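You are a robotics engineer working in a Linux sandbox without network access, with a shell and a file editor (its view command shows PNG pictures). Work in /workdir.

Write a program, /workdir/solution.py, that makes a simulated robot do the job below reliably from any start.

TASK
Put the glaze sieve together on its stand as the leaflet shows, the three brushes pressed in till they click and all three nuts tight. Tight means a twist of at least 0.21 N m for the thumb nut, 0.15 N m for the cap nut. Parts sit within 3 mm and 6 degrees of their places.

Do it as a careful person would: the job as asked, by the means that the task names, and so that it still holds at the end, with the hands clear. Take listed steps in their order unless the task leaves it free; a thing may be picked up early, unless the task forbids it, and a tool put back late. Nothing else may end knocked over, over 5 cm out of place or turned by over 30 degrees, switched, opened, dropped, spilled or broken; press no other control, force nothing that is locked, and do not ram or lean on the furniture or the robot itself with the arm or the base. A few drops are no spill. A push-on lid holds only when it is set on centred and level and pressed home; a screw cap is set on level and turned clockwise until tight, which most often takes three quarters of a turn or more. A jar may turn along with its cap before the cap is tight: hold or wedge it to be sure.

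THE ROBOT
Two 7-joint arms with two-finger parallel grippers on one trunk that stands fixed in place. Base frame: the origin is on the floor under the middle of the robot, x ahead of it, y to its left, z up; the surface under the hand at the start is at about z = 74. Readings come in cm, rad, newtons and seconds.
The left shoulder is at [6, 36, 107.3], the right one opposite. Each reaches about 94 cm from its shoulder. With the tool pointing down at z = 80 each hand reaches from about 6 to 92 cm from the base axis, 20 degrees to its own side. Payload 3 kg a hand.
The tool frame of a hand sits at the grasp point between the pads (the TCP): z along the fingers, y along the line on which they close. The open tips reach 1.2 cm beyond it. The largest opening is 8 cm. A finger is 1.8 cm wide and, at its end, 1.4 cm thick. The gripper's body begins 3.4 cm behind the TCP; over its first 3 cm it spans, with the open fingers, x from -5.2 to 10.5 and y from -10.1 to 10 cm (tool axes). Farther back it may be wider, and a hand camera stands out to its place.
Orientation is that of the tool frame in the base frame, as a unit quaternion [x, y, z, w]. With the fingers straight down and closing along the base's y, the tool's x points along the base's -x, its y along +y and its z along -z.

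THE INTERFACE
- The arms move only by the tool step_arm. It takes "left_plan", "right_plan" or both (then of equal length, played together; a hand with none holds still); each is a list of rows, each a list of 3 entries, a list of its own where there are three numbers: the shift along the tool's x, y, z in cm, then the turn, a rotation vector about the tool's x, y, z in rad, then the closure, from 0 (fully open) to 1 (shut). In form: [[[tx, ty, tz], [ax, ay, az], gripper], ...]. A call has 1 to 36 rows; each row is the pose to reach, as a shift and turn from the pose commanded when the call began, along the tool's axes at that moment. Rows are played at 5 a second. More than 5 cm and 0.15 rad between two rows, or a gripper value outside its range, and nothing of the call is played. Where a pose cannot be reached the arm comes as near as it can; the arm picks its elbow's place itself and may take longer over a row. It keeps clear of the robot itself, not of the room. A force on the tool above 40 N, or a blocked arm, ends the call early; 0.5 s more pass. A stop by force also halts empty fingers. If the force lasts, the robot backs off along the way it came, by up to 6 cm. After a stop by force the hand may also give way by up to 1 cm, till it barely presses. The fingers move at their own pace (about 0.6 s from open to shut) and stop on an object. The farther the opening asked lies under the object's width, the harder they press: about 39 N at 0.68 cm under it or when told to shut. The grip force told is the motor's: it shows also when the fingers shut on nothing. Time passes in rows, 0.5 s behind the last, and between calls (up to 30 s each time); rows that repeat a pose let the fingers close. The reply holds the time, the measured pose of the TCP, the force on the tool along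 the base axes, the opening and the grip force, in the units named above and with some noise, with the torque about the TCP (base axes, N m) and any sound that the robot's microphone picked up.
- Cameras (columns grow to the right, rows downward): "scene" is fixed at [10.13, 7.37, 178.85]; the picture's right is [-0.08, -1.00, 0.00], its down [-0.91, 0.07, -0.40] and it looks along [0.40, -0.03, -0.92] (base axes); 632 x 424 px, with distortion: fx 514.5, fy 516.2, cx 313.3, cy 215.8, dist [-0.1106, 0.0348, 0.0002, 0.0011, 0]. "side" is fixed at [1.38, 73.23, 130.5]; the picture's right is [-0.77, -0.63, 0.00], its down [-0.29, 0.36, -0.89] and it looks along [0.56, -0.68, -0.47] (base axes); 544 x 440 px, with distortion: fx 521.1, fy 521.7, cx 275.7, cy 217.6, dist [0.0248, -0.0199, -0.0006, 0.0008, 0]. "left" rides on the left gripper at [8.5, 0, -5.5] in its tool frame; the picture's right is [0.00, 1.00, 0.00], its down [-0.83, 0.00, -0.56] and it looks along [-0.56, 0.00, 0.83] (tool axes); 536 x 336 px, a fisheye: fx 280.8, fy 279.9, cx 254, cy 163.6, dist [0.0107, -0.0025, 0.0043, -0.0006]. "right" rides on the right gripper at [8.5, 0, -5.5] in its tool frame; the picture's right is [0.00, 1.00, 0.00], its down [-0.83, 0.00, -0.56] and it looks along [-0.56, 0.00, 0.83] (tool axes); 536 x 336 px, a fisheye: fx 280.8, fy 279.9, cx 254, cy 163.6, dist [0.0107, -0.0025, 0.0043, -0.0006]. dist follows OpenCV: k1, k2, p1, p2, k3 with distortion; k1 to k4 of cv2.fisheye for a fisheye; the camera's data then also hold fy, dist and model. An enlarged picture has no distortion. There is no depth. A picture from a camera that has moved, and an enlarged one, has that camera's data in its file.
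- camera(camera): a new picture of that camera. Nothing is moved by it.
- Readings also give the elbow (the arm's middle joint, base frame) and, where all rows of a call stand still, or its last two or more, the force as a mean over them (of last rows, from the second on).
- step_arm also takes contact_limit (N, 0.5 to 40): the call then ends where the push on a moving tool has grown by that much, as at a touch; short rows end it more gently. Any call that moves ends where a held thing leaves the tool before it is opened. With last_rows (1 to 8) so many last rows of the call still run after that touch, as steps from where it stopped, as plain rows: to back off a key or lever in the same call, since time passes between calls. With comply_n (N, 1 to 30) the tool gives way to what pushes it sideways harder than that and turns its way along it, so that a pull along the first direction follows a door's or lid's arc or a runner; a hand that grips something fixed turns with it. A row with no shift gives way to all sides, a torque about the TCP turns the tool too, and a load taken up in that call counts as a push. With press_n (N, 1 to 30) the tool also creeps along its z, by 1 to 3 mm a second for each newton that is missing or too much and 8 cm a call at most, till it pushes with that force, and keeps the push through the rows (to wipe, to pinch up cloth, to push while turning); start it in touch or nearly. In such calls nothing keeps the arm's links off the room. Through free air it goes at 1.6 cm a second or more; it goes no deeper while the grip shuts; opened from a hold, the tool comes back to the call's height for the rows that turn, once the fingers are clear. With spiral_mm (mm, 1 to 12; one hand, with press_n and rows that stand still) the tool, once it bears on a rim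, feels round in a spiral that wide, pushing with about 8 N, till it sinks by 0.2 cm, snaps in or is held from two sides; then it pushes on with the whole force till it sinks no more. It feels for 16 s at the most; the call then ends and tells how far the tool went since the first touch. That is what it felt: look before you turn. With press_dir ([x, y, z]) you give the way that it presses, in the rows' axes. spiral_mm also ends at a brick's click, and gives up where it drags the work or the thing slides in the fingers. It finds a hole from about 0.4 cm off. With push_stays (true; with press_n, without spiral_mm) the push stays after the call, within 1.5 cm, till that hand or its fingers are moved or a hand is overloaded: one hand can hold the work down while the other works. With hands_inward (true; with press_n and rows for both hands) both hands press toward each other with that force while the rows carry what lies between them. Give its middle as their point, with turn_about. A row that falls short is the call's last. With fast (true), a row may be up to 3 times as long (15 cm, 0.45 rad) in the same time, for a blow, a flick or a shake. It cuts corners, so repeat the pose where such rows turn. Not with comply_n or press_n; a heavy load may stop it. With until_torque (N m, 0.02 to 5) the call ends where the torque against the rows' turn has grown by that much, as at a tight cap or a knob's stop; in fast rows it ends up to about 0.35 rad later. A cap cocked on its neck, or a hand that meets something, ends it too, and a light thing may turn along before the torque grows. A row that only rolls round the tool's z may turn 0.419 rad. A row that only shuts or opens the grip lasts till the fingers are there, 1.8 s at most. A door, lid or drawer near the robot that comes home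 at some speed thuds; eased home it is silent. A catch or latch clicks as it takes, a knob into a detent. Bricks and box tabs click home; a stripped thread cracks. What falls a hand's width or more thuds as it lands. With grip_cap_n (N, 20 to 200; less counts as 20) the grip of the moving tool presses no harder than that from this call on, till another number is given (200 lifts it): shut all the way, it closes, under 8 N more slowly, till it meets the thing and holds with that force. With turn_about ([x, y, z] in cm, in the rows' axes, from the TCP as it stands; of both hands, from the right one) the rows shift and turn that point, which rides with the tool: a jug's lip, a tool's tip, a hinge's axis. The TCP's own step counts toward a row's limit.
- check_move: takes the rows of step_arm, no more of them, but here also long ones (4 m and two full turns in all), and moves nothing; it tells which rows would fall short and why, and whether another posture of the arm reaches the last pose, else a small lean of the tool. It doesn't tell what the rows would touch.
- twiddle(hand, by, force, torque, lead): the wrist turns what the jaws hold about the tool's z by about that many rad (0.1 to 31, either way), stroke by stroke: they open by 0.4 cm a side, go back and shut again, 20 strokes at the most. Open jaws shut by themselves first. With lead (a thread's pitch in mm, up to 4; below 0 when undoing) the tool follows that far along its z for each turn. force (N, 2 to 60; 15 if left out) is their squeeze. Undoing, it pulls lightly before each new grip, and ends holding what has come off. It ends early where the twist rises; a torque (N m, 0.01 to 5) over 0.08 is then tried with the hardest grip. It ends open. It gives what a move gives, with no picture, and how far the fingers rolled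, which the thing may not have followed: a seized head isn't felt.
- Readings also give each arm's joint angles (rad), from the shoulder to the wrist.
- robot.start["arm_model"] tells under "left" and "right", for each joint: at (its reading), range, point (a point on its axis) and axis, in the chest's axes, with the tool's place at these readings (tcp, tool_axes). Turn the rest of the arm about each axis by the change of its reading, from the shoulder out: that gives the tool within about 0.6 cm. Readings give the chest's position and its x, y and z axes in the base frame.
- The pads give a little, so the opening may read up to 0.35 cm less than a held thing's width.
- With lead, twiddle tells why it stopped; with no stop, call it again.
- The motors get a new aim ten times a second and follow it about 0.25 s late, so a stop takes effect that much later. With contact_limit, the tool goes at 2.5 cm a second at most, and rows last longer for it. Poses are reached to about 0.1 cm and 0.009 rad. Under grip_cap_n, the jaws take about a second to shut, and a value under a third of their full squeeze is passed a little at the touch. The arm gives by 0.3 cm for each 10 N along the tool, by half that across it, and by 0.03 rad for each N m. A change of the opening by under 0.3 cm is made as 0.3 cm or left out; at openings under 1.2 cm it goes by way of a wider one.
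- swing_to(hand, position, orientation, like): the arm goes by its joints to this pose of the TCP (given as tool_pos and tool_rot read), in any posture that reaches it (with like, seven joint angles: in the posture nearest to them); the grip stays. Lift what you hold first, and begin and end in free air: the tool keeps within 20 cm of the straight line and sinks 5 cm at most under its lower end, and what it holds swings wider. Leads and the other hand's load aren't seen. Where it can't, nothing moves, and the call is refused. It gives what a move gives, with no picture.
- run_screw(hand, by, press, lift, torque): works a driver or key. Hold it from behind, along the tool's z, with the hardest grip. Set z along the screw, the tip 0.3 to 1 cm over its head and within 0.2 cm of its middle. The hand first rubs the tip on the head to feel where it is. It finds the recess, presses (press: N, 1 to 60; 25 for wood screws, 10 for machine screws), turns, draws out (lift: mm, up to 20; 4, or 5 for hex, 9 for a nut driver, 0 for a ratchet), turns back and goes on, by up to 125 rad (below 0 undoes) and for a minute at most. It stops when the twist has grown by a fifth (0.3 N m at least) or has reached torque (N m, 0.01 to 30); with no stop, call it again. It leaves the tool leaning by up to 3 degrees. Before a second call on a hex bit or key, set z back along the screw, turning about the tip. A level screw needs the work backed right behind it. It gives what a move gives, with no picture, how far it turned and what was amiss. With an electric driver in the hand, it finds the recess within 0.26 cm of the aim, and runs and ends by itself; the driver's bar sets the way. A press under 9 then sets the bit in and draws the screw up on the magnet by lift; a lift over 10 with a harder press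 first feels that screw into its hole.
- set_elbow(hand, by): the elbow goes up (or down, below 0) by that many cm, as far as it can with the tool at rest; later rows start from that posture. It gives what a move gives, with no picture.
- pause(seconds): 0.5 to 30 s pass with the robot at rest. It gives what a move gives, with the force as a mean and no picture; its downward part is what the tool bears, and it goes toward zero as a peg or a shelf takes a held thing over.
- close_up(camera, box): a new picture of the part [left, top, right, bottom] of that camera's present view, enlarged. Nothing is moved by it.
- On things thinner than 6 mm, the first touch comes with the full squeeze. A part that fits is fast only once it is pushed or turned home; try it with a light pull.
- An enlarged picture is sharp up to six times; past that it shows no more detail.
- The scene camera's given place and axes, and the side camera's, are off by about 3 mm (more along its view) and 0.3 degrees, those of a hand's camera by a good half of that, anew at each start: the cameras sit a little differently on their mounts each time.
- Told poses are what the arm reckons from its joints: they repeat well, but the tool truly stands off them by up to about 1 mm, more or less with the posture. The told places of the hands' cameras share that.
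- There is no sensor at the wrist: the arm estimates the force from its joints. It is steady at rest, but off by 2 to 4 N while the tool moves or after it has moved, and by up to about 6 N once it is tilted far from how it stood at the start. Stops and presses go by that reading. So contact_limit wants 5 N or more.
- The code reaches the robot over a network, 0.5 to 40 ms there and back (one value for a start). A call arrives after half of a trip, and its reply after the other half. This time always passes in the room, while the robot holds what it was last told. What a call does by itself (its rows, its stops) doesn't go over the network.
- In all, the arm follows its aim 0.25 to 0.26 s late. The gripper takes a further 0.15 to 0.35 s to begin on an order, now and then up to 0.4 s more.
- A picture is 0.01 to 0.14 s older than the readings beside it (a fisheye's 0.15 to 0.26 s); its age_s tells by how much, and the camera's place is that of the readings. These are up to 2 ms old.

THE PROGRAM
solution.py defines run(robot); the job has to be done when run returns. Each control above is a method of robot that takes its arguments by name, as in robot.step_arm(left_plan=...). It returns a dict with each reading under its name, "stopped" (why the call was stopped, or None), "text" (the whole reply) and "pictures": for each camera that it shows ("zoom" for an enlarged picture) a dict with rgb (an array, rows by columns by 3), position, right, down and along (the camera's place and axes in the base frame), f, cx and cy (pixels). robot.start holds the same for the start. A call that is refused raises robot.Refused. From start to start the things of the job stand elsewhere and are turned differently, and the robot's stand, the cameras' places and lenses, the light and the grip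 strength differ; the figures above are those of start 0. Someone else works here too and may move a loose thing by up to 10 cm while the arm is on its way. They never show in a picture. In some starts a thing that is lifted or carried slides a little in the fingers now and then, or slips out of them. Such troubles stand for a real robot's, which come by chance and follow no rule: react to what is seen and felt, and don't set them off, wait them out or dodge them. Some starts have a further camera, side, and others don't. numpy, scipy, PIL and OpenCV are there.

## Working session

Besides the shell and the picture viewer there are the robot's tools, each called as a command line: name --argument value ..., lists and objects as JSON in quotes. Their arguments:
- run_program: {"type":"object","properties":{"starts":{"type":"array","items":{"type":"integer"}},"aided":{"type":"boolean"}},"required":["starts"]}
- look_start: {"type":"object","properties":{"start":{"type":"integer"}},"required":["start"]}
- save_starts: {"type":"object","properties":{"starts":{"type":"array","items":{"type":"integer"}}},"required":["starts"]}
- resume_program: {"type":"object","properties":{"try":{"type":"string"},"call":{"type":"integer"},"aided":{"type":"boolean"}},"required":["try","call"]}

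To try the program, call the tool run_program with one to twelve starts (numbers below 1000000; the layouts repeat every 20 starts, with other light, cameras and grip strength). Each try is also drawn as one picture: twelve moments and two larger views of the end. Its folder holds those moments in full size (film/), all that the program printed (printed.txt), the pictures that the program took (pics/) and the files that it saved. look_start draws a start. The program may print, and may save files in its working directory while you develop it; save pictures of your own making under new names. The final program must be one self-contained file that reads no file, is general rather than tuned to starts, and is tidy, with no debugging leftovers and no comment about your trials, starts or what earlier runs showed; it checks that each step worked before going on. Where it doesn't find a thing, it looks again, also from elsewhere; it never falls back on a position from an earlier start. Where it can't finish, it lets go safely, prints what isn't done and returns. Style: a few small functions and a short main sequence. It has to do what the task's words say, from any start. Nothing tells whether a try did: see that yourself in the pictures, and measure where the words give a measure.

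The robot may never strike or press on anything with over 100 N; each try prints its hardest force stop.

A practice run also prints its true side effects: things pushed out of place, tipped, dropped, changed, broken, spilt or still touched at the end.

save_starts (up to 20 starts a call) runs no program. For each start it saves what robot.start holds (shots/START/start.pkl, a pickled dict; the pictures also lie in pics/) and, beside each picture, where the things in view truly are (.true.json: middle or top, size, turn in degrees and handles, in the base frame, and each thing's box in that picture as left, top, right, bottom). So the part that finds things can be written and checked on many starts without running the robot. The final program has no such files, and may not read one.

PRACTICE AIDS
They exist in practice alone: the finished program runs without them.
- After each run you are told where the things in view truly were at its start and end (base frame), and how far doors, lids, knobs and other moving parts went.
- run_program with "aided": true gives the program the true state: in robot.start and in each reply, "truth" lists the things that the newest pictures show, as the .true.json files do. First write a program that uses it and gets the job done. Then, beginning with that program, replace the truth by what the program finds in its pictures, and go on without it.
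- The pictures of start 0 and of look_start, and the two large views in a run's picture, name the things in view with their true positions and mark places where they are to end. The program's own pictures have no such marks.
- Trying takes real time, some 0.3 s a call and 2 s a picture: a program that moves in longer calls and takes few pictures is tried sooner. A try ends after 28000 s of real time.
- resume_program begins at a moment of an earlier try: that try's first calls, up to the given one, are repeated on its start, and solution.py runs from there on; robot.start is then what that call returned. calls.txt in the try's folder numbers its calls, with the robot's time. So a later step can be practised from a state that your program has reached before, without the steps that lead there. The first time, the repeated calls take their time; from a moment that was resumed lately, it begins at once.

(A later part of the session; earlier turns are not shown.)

View /workdir/v/a.png

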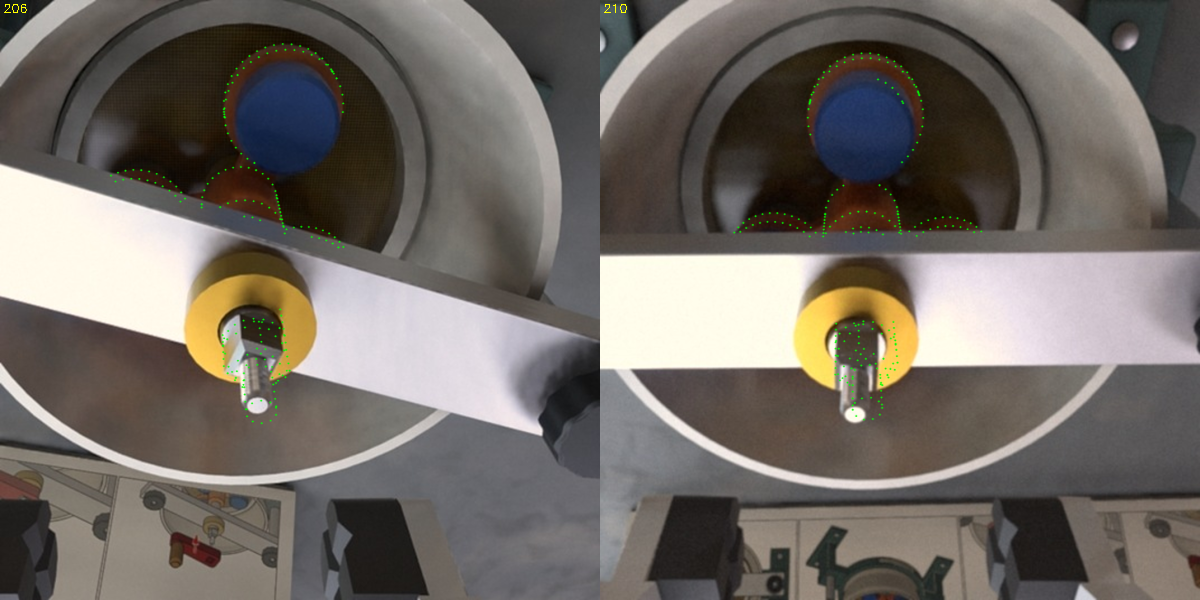

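```bash
cd /workdir && wc -l src/*.py && cat src/d_job.py
```

```text
  361 src/a_geo.py
  230 src/b_vision.py
  208 src/c_arm.py
  668 src/d_job.py
 1467 total


# ---------------------------------------------------------------- the bench

PARTS = ["screen", "rotor", *["brush"] * 3, "hopper", "bridge", "bush", *["thumb nut"] * 2, "crank", "cap nut"]


@dataclass(eq=False)
class Part:
    kind: Kind
    frame: np.ndarray

    @property
    def middle(self):
        return moved(self.frame, self.kind.shape.middle)

    @property
    def top(self):
        return moved(self.frame, self.kind.shape.surface())[:, 2].max()


class Bench:
    """The two arms and what is known of the things before them."""

    def __init__(self, robot):
        self.robot, self.sounds, readings = robot, [], dict(robot.start)
        self.arms = [Arm(robot, side, readings, self.sounds) for side in ("left", "right")]
        self.correction = pose()
        self.stand = self.leaflet = self.scene = None
        self.loose, self.mounted, self.spots, self.tried = [], [], [], []

    def things(self, *but):
        fixed = [(shape, frame) for shape, frame in ((STAND, self.stand), (LEAFLET, self.leaflet)) if frame is not None]
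        return fixed + [(part.kind.shape, part.frame) for part in self.mounted + self.loose if part not in but]

    def sky(self, *but, more=()):
        margin = [] if self.leaflet is None else [(LEAFLET, self.leaflet @ pose((-0.6, 0, 0.3)))]
        return Skyline([*self.things(*but), *margin, *more])

    def part(self, name):
        return next(part for part in self.mounted if part.kind.name == name)

    def heard(self, *words):
        return any(word in sound for word in words for sound in self.sounds)

    def other(self, arm):
        return self.arms[1 - self.arms.index(arm)]

    def park(self, *arms):
        for arm in arms or self.arms:
            try:
                if gap(arm.frame, arm.home) > 3:
                    arm.travel(arm.home, self.sky())
            except Trouble:
                arm.swing_home()

    def bring(self, arm, goal):
        """Takes a hand to a pose, coming down on it with care."""
        self.park(self.other(arm))
        arm.travel(goal, self.sky())
        above = raised(goal, arm.frame[2, 3] - goal[2, 3])
        if gap(above, goal) > 0.5:
            arm.move(above)
        arm.creep(goal)

    def overview(self, point=None, radius=0):
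        """A picture from the scene camera: all of it, or enlarged round a point."""
        if point is None:
            data = self.scene = self.robot.camera(camera="scene")["pictures"]["scene"]
        else:
            part = Picture(self.scene, self.correction).box(point, radius)
            data = self.robot.close_up(camera="scene", box=part)["pictures"]["zoom"]
        return Picture(data, self.correction, colour_cast(self.scene))

    def viewpoints(self, centre):
        """Cameras to search with, one after the other: the scene camera, then the hands' from all round."""
        self.park()
        yield self.overview, centre, 55, []
        for x, y in ((12, 8), (12, -8), (-14, -8), (-14, 8), (-12, 34), (10, 32), (10, -32), (-12, -34)):
            arm, spot = self.arms[y < 0], centre + (x, y, 0)
            hand = pose((-6, 0, 24), 0, 150, 180) if x > 0 else pose((-4, 0, 24), 0, 180)
            with suppress(Trouble):
                self.park(self.other(arm))
                arm.open(8)
                arm.travel(pose(spot, bearing(spot - arm.shoulder)) @ hand, self.sky())
            yield arm.view, spot, 22, [arm.body]

    def find_fixture(self, name, shape, centre, reach):
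        turns = [pose(yaw=yaw) for yaw in np.arange(-32, 32, 50 / shape.radius)]
        for view, _, _, hand in self.viewpoints(on_table((58, 0))):
            best = 0, None
            for match, frame in scan(view(), shape, turns, centre, reach)[:3]:
                with suppress(Trouble):
                    close = view(moved(frame, shape.middle), shape.radius + 1)
                    frame, share = fit(close, shape, frame, (0.4, 0.4, 0, 0, 0, 1.5), hand)
                    best = max(best, (match + share, frame), key=first)
            if best[0] > 0.7:
                return best[1]
        raise Trouble(f"the {name} is nowhere to be seen")

    def measure_stand(self):
        """Takes the stand's place from a hand's camera, and with it the error of the scene camera."""
        arm = self.arms[int(self.stand[1, 3] < 0)]
        for yaw in (0, 40, -40):
            self.bring(arm, self.stand @ pose(yaw=yaw) @ pose((5, 0, 24), 0, 180))
            frame, share = fit(arm.view(moved(self.stand, (0, 0, 8)), 15), STAND, self.stand, (0.6, 0.6, 0, 0, 0, 1), [arm.body])
            if share > 0.5:
                self.correction = pose(frame[:3, 3] - self.stand[:3, 3])
                self.stand, self.leaflet = frame, self.correction @ self.leaflet
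                return
        raise Trouble("the stand can't be made out from near by")

    def sightings(self, view, whole, kind, count, centre, reach, things):
        """Looks closely at the likeliest places of a kind of part."""
        tried = []
        for _, frame in islice(candidates(whole, kind.shape, kind.turns(), centre, reach, things), 40):
            spot = moved(frame, kind.shape.middle)
            if len(tried) < count + 3 and all(norm(spot - other) > 2.5 for other in tried):
                tried.append(spot)
                with suppress(Trouble):
                    sure, frame = recognise(view(spot, kind.shape.radius + 5), kind, frame, 3, things, bool(self.spots))
                    if sure > SURE:
                        yield sure, Part(kind, frame)

    def survey(self, needed=None, thorough=False):
        """Finds the parts that are not on the stand yet; when thorough, it compares what all the viewpoints show."""
        wanted = Counter(PARTS) - Counter(part.kind.name for part in self.mounted)
        missing, seen = wanted, []
        for view, centre, reach, hand in self.viewpoints(self.stand[:3, 3]):
            whole, things = view(), self.things(*self.loose) + hand
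            for name in wanted if thorough else missing:
                seen += self.sightings(view, whole, KINDS[name], wanted[name], centre, reach, things)
            missing, self.loose = wanted.copy(), []
            for _, part in sorted(seen, key=first, reverse=True):
                if missing[part.kind.name] and distance_to(self.things(), part.middle) > 0.85:
                    self.loose.append(part)
                    missing -= Counter([part.kind.name])
            if not missing and not thorough:
                return
        if needed and missing[needed] == wanted[needed]:
            raise Trouble(f"the {needed} is nowhere to be seen")

    def free_spot(self, kind, arms):
        """An open place for a part, between those where the parts lay and near to these arms."""
        others = np.vstack([moved(frame, shape.surface())[:, :2] for shape, frame in self.things()])

        def merit(spot):
            room = norm(others - spot[:2], axis=1).min() - min(kind.shape.high[:2])
            stretch = max(norm((spot - arm.shoulder)[:2]) for arm in arms)
            return np.interp(room, (-10, 2, 11), (-60, 2, 11)) - max(stretch - 66, 0) / 2
        return max(self.spots, key=merit)


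def get_ready(bench):
    bench.park()
    bench.stand = bench.find_fixture("stand", STAND, on_table((58, 0)), 28)
    bench.leaflet = bench.find_fixture("leaflet", LEAFLET, bench.stand[:3, 3] + (22, 0, 0), 18)
    for arm in bench.arms:
        arm.calibrate()
    bench.measure_stand()
    bench.survey()
    bench.spots = [on_table((a.middle + b.middle) / 2) for a, b in combinations(bench.loose, 2)]


# ---------------------------------------------------------------- picking up and setting down

@dataclass(eq=False)
class Plan:
    cost: float
    part: Part
    arm: Arm
    grip: Grip
    pick: np.ndarray
    place: np.ndarray = None


def hand_options(bench, sky, frames, grip):
    """For a part in each of these poses: the arms that can hold it so, with the cost and the hand's pose."""
    body = gripper(grip.opening)
    for ideal in (frame @ grip.hand for frame in frames):
        if abs(ideal[2, 1]) > 0.15 or ideal[2, 2] > -0.5:
            continue
        hand = above_table(ideal, grip)
        if gap(hand, ideal) > 1.1 or sky.room(moved(hand, body.surface(3)), 0.4) < 0:
            continue
        if (tightness := sky.tightness(moved(hand, body.surface(0.7)))) == np.inf:
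            continue
        for arm in bench.arms:
            if (strain := arm.strain(hand)) < np.inf and sky.room(wrist := arm.wrist(hand), 0.8) > 0.1:
                yield tightness + strain + np.interp(sky.room(wrist), (0, 1, 4), (5, 1, 0)), arm, hand


def above_table(hand, grip):
    lowest = moved(hand, gripper(grip.opening).surface(0.7))[:, 2].min()
    return raised(hand, max(0, TABLE + 0.18 - lowest))


def ways_to_take(bench, sky, part, fitting=False):
    """The ways to take hold of a part, the easiest first. One that has failed counts as harder."""
    def on_part(hand):
        pad = moved(inv(part.frame) @ hand, (0, 0, 0.6))
        return (pad > part.kind.shape.low).all() and (pad < part.kind.shape.high).all()

    def repeats(hand):
        return sum(gap(hand, old) < 2 and norm((hand - old)[:3, :3]) < 0.8 for old in bench.tried)

    return sorted((Plan(cost + grip.cost + gap(arm.frame, hand) / 100 + repeats(hand), part, arm, grip, hand)
                   for grip in part.kind.grips if grip.fitting or not fitting
                   for cost, arm, hand in hand_options(bench, sky, part.kind.alike(part.frame), grip)
                   if on_part(hand)), key=by_cost)


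def effort_to_take(bench, sky, part):
    return min(map(by_cost, ways_to_take(bench, sky, part)), default=np.inf)


def ways_to_carry(bench, sky, part, targets, fitting=False):
    """The ways to take a part to one of the target poses, the easiest first."""
    places = lru_cache(None)(lambda grip: sorted(hand_options(bench, sky, targets, grip), key=first))
    plans = (replace(plan, cost=plan.cost + cost, place=hand) for plan in ways_to_take(bench, sky, part, fitting)
             for cost, _, hand in [option for option in places(plan.grip) if option[1] is plan.arm][:2])
    return sorted(islice(plans, 150), key=by_cost)


def in_reach(bench, plans):
    for plan in plans[:40]:
        bench.park(bench.other(plan.arm))
        if plan.arm.reaches(raised(plan.pick, 15), plan.pick, raised(plan.pick, 15), raised(plan.place, 10), plan.place):
            return plan


def plan_to_seat(bench, part, seat):
    return in_reach(bench, ways_to_carry(bench, bench.sky(part), part, part.kind.alike(seat), True))


def plan_to_open_spot(bench, part, seat=None):
    """A plan to stand a part in the open: as nearly upright as can be, and turned so that it can go to its seat."""
    kind, sky = part.kind, bench.sky(part)
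    rests = [[kind.lying(0)]]
    if tilt_of(part.frame) > 135:
        rests.append([kind.lying(0, 90, spin) for spin in (0, 180)])
    if tilt_of(part.frame) > 45:
        rests.append(kind.alike(pose(-on_table(part.middle)) @ part.frame))
    for rest, arms in product(rests, (bench.arms, *{(plan.arm,) for plan in ways_to_take(bench, sky, part)})):
        spot = bench.free_spot(kind, arms)
        targets = [pose(spot, yaw) @ frame for frame in rest for yaw in range(0, 360, 20)]
        if seat is not None and kind.period and rest is rests[0]:
            targets = [f for f in targets if ways_to_carry(bench, sky, Part(kind, f), kind.alike(seat), True)]
        if plan := in_reach(bench, ways_to_carry(bench, sky, part, targets)):
            return plan


def plan_to_make_room(bench, part):
    """A plan to move a neighbour that keeps the hands from a part."""
    effort = effort_to_take(bench, bench.sky(part), part)
    for other in sorted(bench.loose, key=lambda other: norm(other.middle - part.middle) - other.kind.shape.radius)[:4]:
        if other is not part and effort_to_take(bench, bench.sky(part, other), part) < effort - 1:
            if plan := plan_to_open_spot(bench, other):
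                return plan


def look_at(bench, arm, part):
    """Finds a loose part again with the hand's camera. Gives how far it is from where it was thought."""
    others, before, best = [*bench.things(part), arm.body], part.frame, (0, None)
    for reach in (2, 11):
        if best[0] < SURE + 0.03:
            picture = arm.view(part.middle, part.kind.shape.radius + reach)
            best = max(best, recognise(picture, part.kind, before, reach, others), key=first)
    if best[0] < SURE - 0.05:
        raise Trouble(f"the {part.kind.name} is not where it was")
    part.frame = nearest_spin(part.kind, best[1], before)
    return norm(moved(part.frame - before, part.kind.shape.surface()), axis=1).max()


def nearest_spin(kind, frame, like):
    """The pose, among those that are the same for this kind of part, which is turned most like another."""
    turn = (inv(frame) @ like)[:2, :2]
    spin = bearing((turn[0, 0] + turn[1, 1], turn[1, 0] - turn[0, 1]))
    return frame @ pose(yaw=spin - wrap(spin, kind.period) if kind.period else spin)


def pick_up(bench, plan):
    """Takes hold of the part, unless it turns out to lie elsewhere."""
    arm, part, hold = plan.arm, plan.part, inv(plan.part.frame) @ plan.pick
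    hover = part.top + 1.5 - moved(plan.pick, gripper(plan.grip.opening).surface())[:, 2].min()
    bench.tried.append(plan.pick)
    arm.open(plan.grip.opening)
    bench.bring(arm, raised(plan.pick, hover))
    if look_at(bench, arm, part) > 0.6:
        bench.tried.pop()
        return False
    pick = above_table(part.frame @ hold, plan.grip)
    arm.creep(raised(pick, hover - 1))
    arm.settle(pick)
    arm.grasp(part.kind, part.frame, plan.grip.width)
    bench.loose.remove(part)
    return True


def let_go(arm, opening):
    """Opens the fingers and lifts the hand off. Gives the part as it was left."""
    part = Part(arm.load, arm.frame @ arm.held)
    arm.open(opening)
    arm.move(raised(arm.frame, max(part.top + 3 - arm.frame[2, 3], 2)), step=0.8)
    return part


def stand_down(bench, arm, place):
    """Leaves the held part on the table."""
    def height(hand):
        return min(moved(hand @ arm.held, arm.load.shape.surface())[:, 2].min(),
                   moved(hand, arm.body[0].surface())[:, 2].min() - 0.2) - TABLE
    bench.bring(arm, raised(place, max(1.2 - height(place), 1)))
    arm.lower(height(arm.frame) + 0.1, 7)
    bench.loose.append(let_go(arm, arm.width + 1.4))
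    look_at(bench, arm, bench.loose[-1])


def plan_to_slide(bench, part, seat):
    """A plan to draw a flat part over the table, under the finger tips, to where a hand can take it."""
    kind, sky, plans = part.kind, bench.sky(part), []
    sole = kind.shape.surface()[kind.shape.surface()[:, 2] < 0.1] + (0, 0, 0.2)
    for shift in sorted(product(range(-36, 37, 3), range(-6, 7, 2), [0]), key=norm)[1:]:
        way = [part.frame @ pose(at) for at in np.linspace(0, shift, int(norm(shift) / 2) + 2)]
< truncated 78 characters >oved(f, sole), 0.8) < 0 for f in way):
            continue
        onward = ways_to_carry(bench, sky, Part(kind, way[-1]), kind.alike(seat), True)
        for grip in grips(2, kind.shape.high[2], (-20, 0, 20), yaws=range(0, 360, 15)) if onward else ():
            options = [{arm: cost for cost, arm, _ in hand_options(bench, sky, [f], grip)} for f in way]
            plans += [Plan(max(costs[arm] for costs in options) + grip.cost + 2 * onward[0].cost + norm(shift) / 6,
                           part, arm, grip, way[0] @ grip.hand, way[-1] @ grip.hand)
                      for arm in bench.arms if all(arm in costs for costs in options)]
    return in_reach(bench, sorted(plans, key=by_cost))


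def slide(bench, plan):
    arm, part = plan.arm, plan.part
    arm.open(plan.grip.opening)
    bench.bring(arm, raised(plan.pick, 2))
    if look_at(bench, arm, part) < 1:
        arm.lower(2.2, 6)
        arm.follow(arm.line(arm.frame, raised(plan.place, (arm.frame - plan.place)[2, 3]), 0.7),
                   press_n=7, press_dir=(-arm.frame[2, :3]).tolist())
        part.frame = pose((arm.frame - plan.pick)[:3, 3] * (1, 1, 0)) @ part.frame
        arm.move(raised(arm.frame, 4), step=1)
        look_at(bench, arm, part)


def restand(bench, plan):
    if pick_up(bench, plan):
        stand_down(bench, plan.arm, plan.place)


def fetch(bench, name, seat):
    """Ends with such a part in a hand, in a grip that serves to set it in."""
    def any_plan(planner, *more):
        parts = sorted((part for part in bench.loose if part.kind.name == name), key=lambda part: gap(part.frame, seat))
        return next(filter(None, (planner(bench, part, *more) for part in parts)), None)

    for _ in range(10):
        if plan := any_plan(plan_to_seat, seat):
            if pick_up(bench, plan):
                return plan
        elif plan := any_plan(plan_to_open_spot, seat):
            restand(bench, plan)
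        elif name == "bridge" and (plan := any_plan(plan_to_slide, seat)):
            slide(bench, plan)
        elif plan := any_plan(plan_to_make_room):
            restand(bench, plan)
        else:
            break
    raise Trouble(f"no hand can get at the {name}")


def bring_forward(bench):
    """Stands in the open those small parts that no hand could get at once the sieve has grown."""
    for part in [part for part in bench.loose if part.kind.shape.radius < 5]:
        earlier = PARTS[:PARTS.index(part.kind.name)]
        gone = [other for other in bench.loose if other.kind.name in earlier]
        sky = bench.sky(part, *gone, more=[(OUTLINES[name], bench.stand) for name in OUTLINES if name in earlier])
        for _ in range(4):
            if not gone or part not in bench.loose or effort_to_take(bench, sky, part) < 5.5:
                break
            if not (plan := plan_to_open_spot(bench, part) or plan_to_make_room(bench, part)):
                break
            restand(bench, plan)


# ---------------------------------------------------------------- setting parts in

@dataclass(eq=False)
class Seat:
    """Where a part goes: on which thing, and where on it as seen from above."""
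    shape: Shape
    base: np.ndarray
    offset: np.ndarray
    play: float

    def target(self, kind):
        frame = self.base @ self.offset
        return pose((frame[0, 3], frame[1, 3], TABLE + kind.seat), yaw_of(frame))


def find_seat(bench, arm, picture, seat, part):
    others = [thing for thing in bench.things() if thing[0] is not seat.shape] + [arm.body, part]
    with suppress(Trouble):
        base, share = fit(picture, seat.shape, seat.base, (0.1, 0.1, 0, 0, 0, seat.play), others)
        if share > 0.4:
            seat.base = base


def aim(bench, arm, seat):
    """Sees the held part and its seat in one picture. Gives the hand's pose with the part home."""
    kind, part = arm.load, arm.frame @ arm.held
    entry = raised(seat.target(kind), kind.rise)[:3, 3]
    picture = arm.view((entry + moved(part, kind.shape.middle)) / 2, kind.shape.radius + (6 if kind.shape is BRUSH else 2.5))
    upright = pose(arm.frame[:3, 3], yaw_of(arm.frame))
    seen, share = fit(picture, kind.shape, part, (0.12, 0.06, 0.25, 1, 3, 1.5), [*bench.things(), arm.body], upright)
    if share < 0.45:
        raise Trouble(f"the {kind.name} has shifted in the fingers")
    arm.held = inv(arm.frame) @ seen
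    find_seat(bench, arm, picture, seat, (kind.shape, seen))
    return nearest_spin(kind, seat.target(kind), seen) @ inv(arm.held)


def set_in(bench, plan, seat):
    arm, kind, goal = plan.arm, plan.arm.load, plan.place

    def short():
        return arm.frame[2, 3] - goal[2, 3] - kind.slack

    bench.bring(arm, raised(goal, kind.rise + 1.6))
    for again in (False, True, True):
        goal = aim(bench, arm, seat)
        arm.creep(raised(goal, kind.rise + 0.7))
        goal = aim(bench, arm, seat)
        arm.settle(raised(goal, kind.rise + 0.35))
        arm.lower(kind.rise + 0.6, 10)
        if short() > 0 and (again or short() < kind.rise / 5):
            arm.feel_in()
        if short() < 0:
            return
        arm.move(raised(goal, kind.rise + 1.6), step=0.5)
    raise Trouble(f"the {kind.name} does not go in")


def is_seated(bench, arm, part, seat):
    """Looks, from more than one side if need be, whether a part that was let go sits in its place."""
    kind, place = part.kind, arm.frame[:3, 3]
    for turn in (None, -60, 60):
        if turn:
            bench.bring(arm, arm.upright(place + (0, 0, 6), turn))
        picture = arm.view(part.middle, kind.shape.radius + (5 if kind.shape is BRUSH else 1.5))
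        if kind.shape is BRUSH:
            find_seat(bench, arm, picture, seat, (kind.shape, part.frame))
        target = nearest_spin(kind, seat.target(kind), part.frame)
        seen, share = fit(picture, kind.shape, target, (0.15, 0.15, 0.2, 2, 2, 2), [*bench.things(), arm.body])
        if share > 0.4 and gap(seen, target) < 0.4 and (seen - target)[2, 3] < kind.slack and tilt_of(seen) < 9:
            part.frame = target
            return True
    return False


def leave_seated(bench, plan, seat):
    """Lets go of a part that was set in. One that does not stay home is taken again and eased down."""
    arm, kind, hand = plan.arm, plan.arm.load, plan.arm.frame
    for _ in range(3):
        part = let_go(arm, plan.grip.opening)
        if is_seated(bench, arm, part, seat):
            return part
        bench.bring(arm, raised(hand, 0.4))
        arm.grasp(kind, raised(part.frame, 0.4), plan.grip.width)
        arm.feel_in()
    raise Trouble(f"the {kind.name} does not sit in its place")


def mount(bench, name, on=None, at=(0, 0), yaw=0, finish=None):
    """Sets a part onto the stand or onto a part that is there; `finish` is done before the hand lets go."""
    for tries_left in range(5, -1, -1):
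        base = bench.part(on) if on else None
        seat = Seat(base.kind.shape if on else STAND, base.frame if on else bench.stand, pose((*at, 0), yaw),
                    4 if on == "rotor" else 0.3)
        try:
            bring_forward(bench)
            plan = fetch(bench, name, seat.target(KINDS[name]))
            bench.sounds.clear()
            set_in(bench, plan, seat)
            if finish:
                finish(bench, plan.arm, seat)
            part = leave_seated(bench, plan, seat)
            if base:
                base.frame = seat.base
            bench.mounted.append(part)
            bench.tried.clear()
            return plan.arm, part
        except Trouble as trouble:
            if not tries_left:
                raise
            print(f"{trouble}; looking again")
            free_hands(bench)
            bench.survey(name, thorough=tries_left in (1, 3))


def free_hands(bench):
    """Stands whatever is held on the table and takes both hands away."""
    for arm in bench.arms:
        if arm.load:
            spot = bench.free_spot(arm.load, [arm])
            stand_down(bench, arm, pose(spot - (arm.frame @ arm.held)[:3, 3]) @ arm.frame)
        elif arm.closure == 1:
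            arm.open(min(arm.width + 1.5, 8))
        if (rise := TABLE + 15 - arm.frame[2, 3]) > 0:
            arm.move(raised(arm.frame, rise), step=1)
    bench.park()


# ---------------------------------------------------------------- the steps

def fit_brush(bench, ring):
    """Sets a brush into a ring of the rotor and presses it in with the shut fingers till it clicks.

    The upright hand backs the shaft meanwhile: else the rotor tips and the screen takes the push.
    """
    placer, brush = mount(bench, "brush", on="rotor", at=ring)
    outward = bearing(brush.middle - bench.part("rotor").frame[:3, 3])
    above = pose(brush.frame[:3, 3] + (0, 0, 5.25), outward, 190)
    arm = min(bench.arms, key=lambda arm: arm.strain(above) + 2 * (arm is not placer))
    arm.open(0)
    bench.bring(arm, above)
    for inward, force in ((0.25, 22), (0.4, 28), (0.1, 32), (0.55, 32), (0.25, 34)):
        if not bench.heard("snap", "click"):
            arm.settle(pose(above[:3, 3] - inward * heading(outward), outward, 180))
            arm.lower(2.5, force)
            arm.move(raised(arm.frame, 0.6), above, step=0.5)
    if not bench.heard("snap", "click"):
        raise Trouble("the brush does not click")


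def read_rotor(bench, arm):
    """Measures how the rotor is turned, which its rings and its square tell together."""
    rotor = bench.part("rotor")
    bench.bring(arm, bench.stand @ pose((0, 0, 22), 0, 180))
    picture = arm.view(rotor.middle, 7)
    others = [*bench.things(rotor), arm.body]
    fits = [fit(picture, ROTOR, rotor.frame @ pose(yaw=yaw), (0.1, 0.1, 0, 0, 0, 5), others) for yaw in range(0, 360, 15)]
    rotor.frame = max(fits, key=itemgetter(1))[0]


def blocking_poses(bench, direction):
    """The way of a level hand whose open fingers go round the knob of a crank that points in this direction."""
    return [pose(bench.stand[:3, 3] + out * heading(direction) + (0, 0, up), direction + 180, 80)
            for out, up in ((19, 32), (19, 19.2), (11, 19.2), (5.8, 19.2))]


def turn_to_helper(bench, arm, seat):
    """Turns the crank that was just set on to where one hand can hold it while the other reaches the shaft."""
    now, axis = yaw_of(arm.frame @ arm.held), pose(seat.base[:3, 3])

    def effort(option):
        helper, turn = option
        turner = bench.other(helper)
        return (max(map(helper.strain, blocking_poses(bench, now + turn))) + abs(turn) / 150
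                + turner.strain(turner.upright(arm.frame[:3, 3])))

    options = [(helper, (yaw_of(bench.stand) + helper.sign * side - now) % 360 - back)
               for helper, side, back in product(bench.arms, (58, 122), (0, 360))]
    for helper, turn in sorted(options, key=effort):
        turns = [axis @ pose(yaw=angle) @ inv(axis) for angle in np.linspace(0, turn, int(abs(turn) / 5) + 2)]
        twist = arm.twist(arm.frame[:3, 3], yaw_of(arm.frame)) + turn
        if abs(twist) < 158 and helper.reaches(helper.home, *blocking_poses(bench, now + turn)):
            arm.move(*(step @ raised(arm.frame, 0.15) for step in turns))
            seat.base = turns[-1] @ seat.base
            return
    raise Trouble("no hand can hold the crank")


def close_on(bench, arm, nut):
    """Puts an upright, open hand round a nut that sits on its thread."""
    def hand():
        return arm.upright(nut.frame[:3, 3] + (0, 0, 1.5))
    if gap(arm.frame, hand()) > 1:
        arm.open(4.2)
        bench.bring(arm, raised(hand(), 2.5))
        find_nut(bench, arm, nut)
        arm.settle(raised(hand(), 2.5))
    arm.settle(hand())


def find_nut(bench, arm, nut):
    seen, share = fit(arm.view(nut.middle, 3.5), nut.kind.shape, nut.frame, (0.1, 0.1, 0.25, 0, 0, 0), [arm.body])
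    if share < 0.4:
        raise Trouble(f"the {nut.kind.name} is not on its thread")
    nut.frame = seen


def tighten(bench, arm, nut, pitch, torque, height):
    for _ in range(8):
        close_on(bench, arm, nut)
        reply = arm.call("twiddle", hand=arm.side, by=15, force=15, torque=torque, lead=pitch)
        find_nut(bench, arm, nut)
        if "torque asked" in (reply["stopped"] or "") and nut.frame[2, 3] < TABLE + height + 0.25:
            return
    raise Trouble(f"the {nut.kind.name} does not get tight")


def fit_thumb_nut(bench, side):
    arm, nut = mount(bench, "thumb nut", at=(0, side * POST))
    tighten(bench, bench.arms[side < 0], nut, pitch=1.25, torque=0.32, height=14.2)


def fit_crank(bench):
    arm = min(bench.arms, key=lambda arm: gap(arm.frame, bench.stand))
    read_rotor(bench, arm)
    mount(bench, "crank", on="rotor", yaw=-90, finish=turn_to_helper)


def fit_cap_nut(bench):
    """One hand turns the cap nut while the other keeps the crank from turning along."""
    _, nut = mount(bench, "cap nut", on="rotor")
    crank = bench.part("crank")
    direction = yaw_of(crank.frame)
    helper = bench.arms[int(wrap(direction - yaw_of(bench.stand)) < 0)]
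    arm, way = bench.other(helper), blocking_poses(bench, direction)
    close_on(bench, arm, nut)
    helper.open(3.4)
    helper.move(*way[:3], step=2.5)
    try:
        helper.creep(way[3])
        helper.open(2.4)
        tighten(bench, arm, nut, pitch=1.0, torque=0.25, height=16.85)
    finally:
        helper.open(3.4)
        helper.move(way[2], step=1)
        helper.move(way[1], way[0], helper.home)
    point_crank(bench, arm, crank)


def point_crank(bench, arm, crank):
    """Turns the crank by the cap nut till it points to the right, as in the leaflet's view from above."""
    seen, _ = fit(arm.view(crank.middle, 6), CRANK, crank.frame, (0.1, 0.1, 0.1, 0, 0, 4), [*bench.things(crank), arm.body])
    arm.call("twiddle", hand=arm.side, by=float(np.radians((yaw_of(seen) - yaw_of(bench.stand) + 88) % 360)), force=15)


STEPS = [
    ("screen", lambda bench: mount(bench, "screen")),
    ("rotor", lambda bench: mount(bench, "rotor", on="screen", yaw=yaw_of(bench.stand) + 60 - yaw_of(bench.part("screen").frame))),
    *((f"brush {n}", lambda bench, ring=ring: fit_brush(bench, ring)) for n, ring in enumerate(RINGS, 1)),
    ("hopper", lambda bench: mount(bench, "hopper", on="screen")),
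    ("bridge", lambda bench: mount(bench, "bridge", yaw=90)),
    ("bush", lambda bench: mount(bench, "bush", on="bridge")),
    ("left thumb nut", lambda bench: fit_thumb_nut(bench, 1)),
    ("right thumb nut", lambda bench: fit_thumb_nut(bench, -1)),
    ("crank", fit_crank),
    ("cap nut", fit_cap_nut)]


def run(robot):
    bench, to_do = Bench(robot), list(STEPS)
    try:
        get_ready(bench)
        while to_do:
            to_do[0][1](bench)
            to_do.pop(0)
        print("The sieve is together.")
    except (Trouble, robot.Refused) as trouble:
        print(f"Stopped: {trouble}. Not done: {', '.join(name for name, _ in to_do)}.")
    with suppress(Trouble, robot.Refused):
        free_hands(bench)
```

```bash
cd /workdir && cat src/c_arm.py
```

```text
# ---------------------------------------------------------------- the arms

class Skyline:
    """The height of the things over each spot: a hand that stays above it can come and go straight up."""
    CELL, SIZE = 0.2, 1200
    MARGINS = {1.6: 0, 0.8: 1, 0.4: 3}

    def __init__(self, things):
        top = np.full((self.SIZE, self.SIZE), TABLE, np.float32)
        for shape, frame in things:
            points = moved(frame, shape.surface())
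            np.maximum.at(top, self.index(points), points[:, 2])
        self.tops = {margin: cv2.dilate(top, cv2.getStructuringElement(
            cv2.MORPH_ELLIPSE, (2 * round(margin / self.CELL) + 1,) * 2)) for margin in self.MARGINS}

    def index(self, points):
        return tuple(np.clip(np.rint(points[:, :2] / self.CELL + self.SIZE / 2), 0, self.SIZE - 1).astype(int).T)

    def room(self, points, margin=1.6):
        """How far the points could sink, with a margin to all sides."""
        return (points[:, 2] - self.tops[margin][self.index(points)]).min()

    def tightness(self, points):
        return next((cost for margin, cost in self.MARGINS.items() if self.room(points, margin) > 0.08), np.inf)


class Arm:
    def __init__(self, robot, side, readings, sounds):
        self.robot, self.side, self.readings, self.sounds = robot, side, readings, sounds
        self.sign = 1 if side == "left" else -1
        self.shoulder = np.array([6, 36 * self.sign, 107.3])
        self.home = pose((35, 55 * self.sign, 110), 0, 180)
        self.lens, self.lens_frame = robot.camera(camera=side)["pictures"][side], self.frame
        self.correction, self.tint = pose(), colour_cast(self.lens)
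        self.closure = float(np.clip(1 - self.width / 8, 0, 1))
        self.load, self.held, self.least_width = None, None, 0

    @property
    def frame(self):
        frame = pose(self.readings[self.side + "_tool_pos"])
        frame[:3, :3] = Rotation.from_quat(self.readings[self.side + "_tool_rot"]).as_matrix()
        return frame

    @property
    def width(self):
        return self.readings[self.side + "_width"]

    @property
    def body(self):
        return gripper(round(self.width, 1)), self.frame

    def call(self, control, **arguments):
        try:
            reply = getattr(self.robot, control)(**arguments)
        except self.robot.Refused as refusal:
            raise Trouble(f"the {self.side} arm refused a move ({refusal})") from refusal
        self.readings.update(reply)
        self.sounds += [line for line in reply["text"].splitlines() if line.startswith("heard")]
        return reply

    def twist(self, place, yaw):
        """How far the wrist is turned from the middle of its range."""
        return wrap(yaw - bearing(place - self.shoulder) + 45 * self.sign)

    def upright(self, place, twist=0):
        """The pose with the fingers straight down and the wrist turned so far from the middle of its range."""
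        return pose(place, twist - self.twist(place, 0), 180)

    def coordinates(self, frame):
        """A hand pose as x, y, z, yaw, roll and lean, with the yaw inside the wrist's range."""
        place = frame[:3, 3]
        yaw, roll, tilt = Rotation.from_matrix(frame[:3, :3]).as_euler("ZXY", degrees=True)
        return np.r_[place, self.twist(place, yaw) - self.twist(place, 0), roll, wrap(tilt - 180)]

    def strain(self, frame):
        """How awkward a hand pose is for this arm."""
        twist = abs(self.twist(frame[:3, 3], yaw_of(frame)))
        wrist, forearm, _ = self.wrist_joint(frame)
        stretch = norm(wrist - self.shoulder)
        if twist > 152 or stretch > 70:
            return np.inf
        straightness = np.interp(forearm @ frame[:3, 2], (0.9, 1), (0, 3 * (stretch > 50)))
        crossing = max(0, -self.sign * bearing(wrist - self.shoulder) - 45)
        return (twist / 130) ** 2 + max(0, stretch - 53, 34 - stretch) ** 2 / 65 + straightness + (crossing / 8) ** 2

    def wrist_joint(self, frame):
        """For a hand pose: where the wrist is, and the directions of the forearm and of the wrist's axle."""
        way = moved(frame, (0, 0, -20.7)) - self.shoulder
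        forearm = pose(yaw=bearing(way), tilt=108 - norm(way[:2]))[:3, 0]
        axle = unit(np.cross(forearm, frame[:3, 2]))
        return self.shoulder + way + 8.8 * np.cross(axle, frame[:3, 2]), forearm, axle

    def wrist(self, frame):
        """Points on the wrist and the forearm for a hand pose; they stand out toward the other arm."""
        middle, forearm, axle = self.wrist_joint(frame)
        return middle - WRIST.surface(1.5) @ [forearm, np.cross(axle, forearm), axle * self.sign]

    def line(self, start, goal, step=4.0, turn=7.0):
        a, b = self.coordinates(start), self.coordinates(goal)
        count = int(max(norm((b - a)[:3]) / step, abs(b - a)[3:].sum() / turn)) + 1
        way = np.linspace(a, b, count + 1)[1:]
        frames = np.array([pose(place) for place in way[:, :3]])
        frames[:, :3, :3] = Rotation.from_euler("ZXY", way[:, 3:] + (0, 0, 180), degrees=True).as_matrix()
        return list(frames)

    def plan(self, frames):
        rows, last = [], np.zeros(3)
        for step in inv(self.frame) @ np.array(frames):
            turn = Rotation.from_matrix(step[:3, :3]).as_rotvec()
            last = turn + unit(turn) * 2 * np.pi * round((last - turn) @ unit(turn) / (2 * np.pi))
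            rows.append([step[:3, 3].tolist(), last.tolist(), self.closure])
        return {self.side + "_plan": rows}

    def reaches(self, *goals):
        frames = [f for a, b in zip((self.frame, *goals), goals) for f in self.line(a, b, 20, 30)]
        with suppress(self.robot.Refused):
            return "fall short" not in self.robot.check_move(**self.plan(frames))["text"]

    def follow(self, frames, **options):
        """Goes through the poses. Tells whether the hand got to the last one without being stopped."""
        for start in range(0, len(frames), 36):
            stretch = frames[start:start + 36]
            reply = self.call("step_arm", **self.plan(stretch), **options)
            if self.load and ("left the tool" in reply["text"] or self.width < self.least_width):
                name, self.load = self.load.name, None
                raise Trouble(f"the {name} slipped out of the fingers")
            if reply["stopped"] or "out of reach" in reply["text"] and gap(self.frame, stretch[-1]) > 1.5:
                return False
        return True

    def move(self, *goals, step=4.0, **options):
        frames = [f for a, b in zip((self.frame, *goals), goals) for f in self.line(a, b, step)]
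        if not self.follow(frames, **options) or gap(self.frame, goals[-1]) > 1.5:
            raise Trouble(f"the {self.side} hand was held up on its way")

    def creep(self, goal):
        self.move(goal, step=0.5, contact_limit=12)

    def settle(self, goal):
        self.creep(goal)
        for _ in range(5):
            miss = (goal - self.frame)[:3, 3]
            if norm(miss * (1, 1, 0.4)) > 0.05:
                self.follow([pose(0.6 * miss) @ self.frame])

    def lower(self, depth, force):
        """Pushes down, with this force at the most, and lets the push off."""
        goal = raised(self.frame, -depth)
        if self.follow(self.line(self.frame, goal, 0.15), contact_limit=force):
            self.follow([raised(self.frame, self.frame[2, 3] - goal[2, 3])])

    def feel_in(self):
        """Pushes down while it feels round for the way in."""
        self.follow([self.frame] * 10, press_n=9, spiral_mm=3, press_dir=(-self.frame[2, :3]).tolist())

    def travel(self, goal, sky):
        """Goes over the skyline to the goal, or to a pose straight above it."""
        points = self.body[0].surface()
        if self.load:
            points = np.r_[points, moved(self.held, self.load.shape.surface())]
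        way = [self.frame, *self.line(self.frame, goal, 1.5 if self.load else 2.5)]
        heights = [f[2, 3] + (1.5 if self.load else 3) - sky.room(np.r_[moved(f, points), self.wrist(f)]) for f in way]
        heights[0], heights[-1] = max(heights[0], way[0][2, 3]), max(heights[-1], goal[2, 3])
        heights = [max(heights[max(i - 1, 0):i + 2]) for i in range(len(way))]
        heights = np.minimum(np.maximum.accumulate(heights), np.maximum.accumulate(heights[::-1])[::-1])
        way = [raised(f, height - f[2, 3]) for f, height in zip(way, heights)]
        self.move(way[0], step=1.5)
        self.move(*way[1:], step=3)

    def swing_home(self):
        """Gets the arm out of a posture from which it can't go straight."""
        self.follow(self.line(self.frame, raised(self.frame, (self.home - self.frame)[2, 3]), 2))
        self.call("swing_to", hand=self.side, position=self.home[:3, 3].tolist(), orientation=[0, 1, 0, 0],
                  like=self.robot.start[self.side + "_joint angles"])

    def open(self, width):
        self.load, self.closure = None, 1 - width / 8
        self.follow([self.frame] * 3)

    def grasp(self, kind, part, width):
        self.closure = 1
        self.follow([self.frame] * 4)
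        if abs(self.width - width) > 0.3 + 0.05 * width:
            raise Trouble(f"the fingers missed the {kind.name}")
        self.load, self.held, self.least_width = kind, inv(self.frame) @ part, self.width / 2

    def view(self, point=None, radius=0):
        """A picture from the hand's camera: all of it, or enlarged round a point."""
        self.call("pause", seconds=0.5)
        if point is None:
            data = self.robot.camera(camera=self.side)["pictures"][self.side]
        else:
            part = Picture(self.lens, self.frame @ inv(self.lens_frame)).box(point, radius)
            data = self.robot.close_up(camera=self.side, box=part)["pictures"]["zoom"]
        return Picture(data, self.frame @ self.correction @ inv(self.frame), self.tint)

    def calibrate(self):
        """Learns how the camera sits on its mount from where it sees the finger pads."""
        for width in (4.5, 6, 3):
            self.open(width)
            picture = self.view(self.frame[:3, 3], width / 2 + 2.5)
            seen, share = fit(picture, pads(self.width), self.frame, (0.2,) * 3 + (0.15,) * 3, pivot=pose(picture.eye))
            if share > 0.55:
                self.correction = inv(seen) @ self.frame
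                return
        raise Trouble(f"the {self.side} camera does not show the fingers")
```

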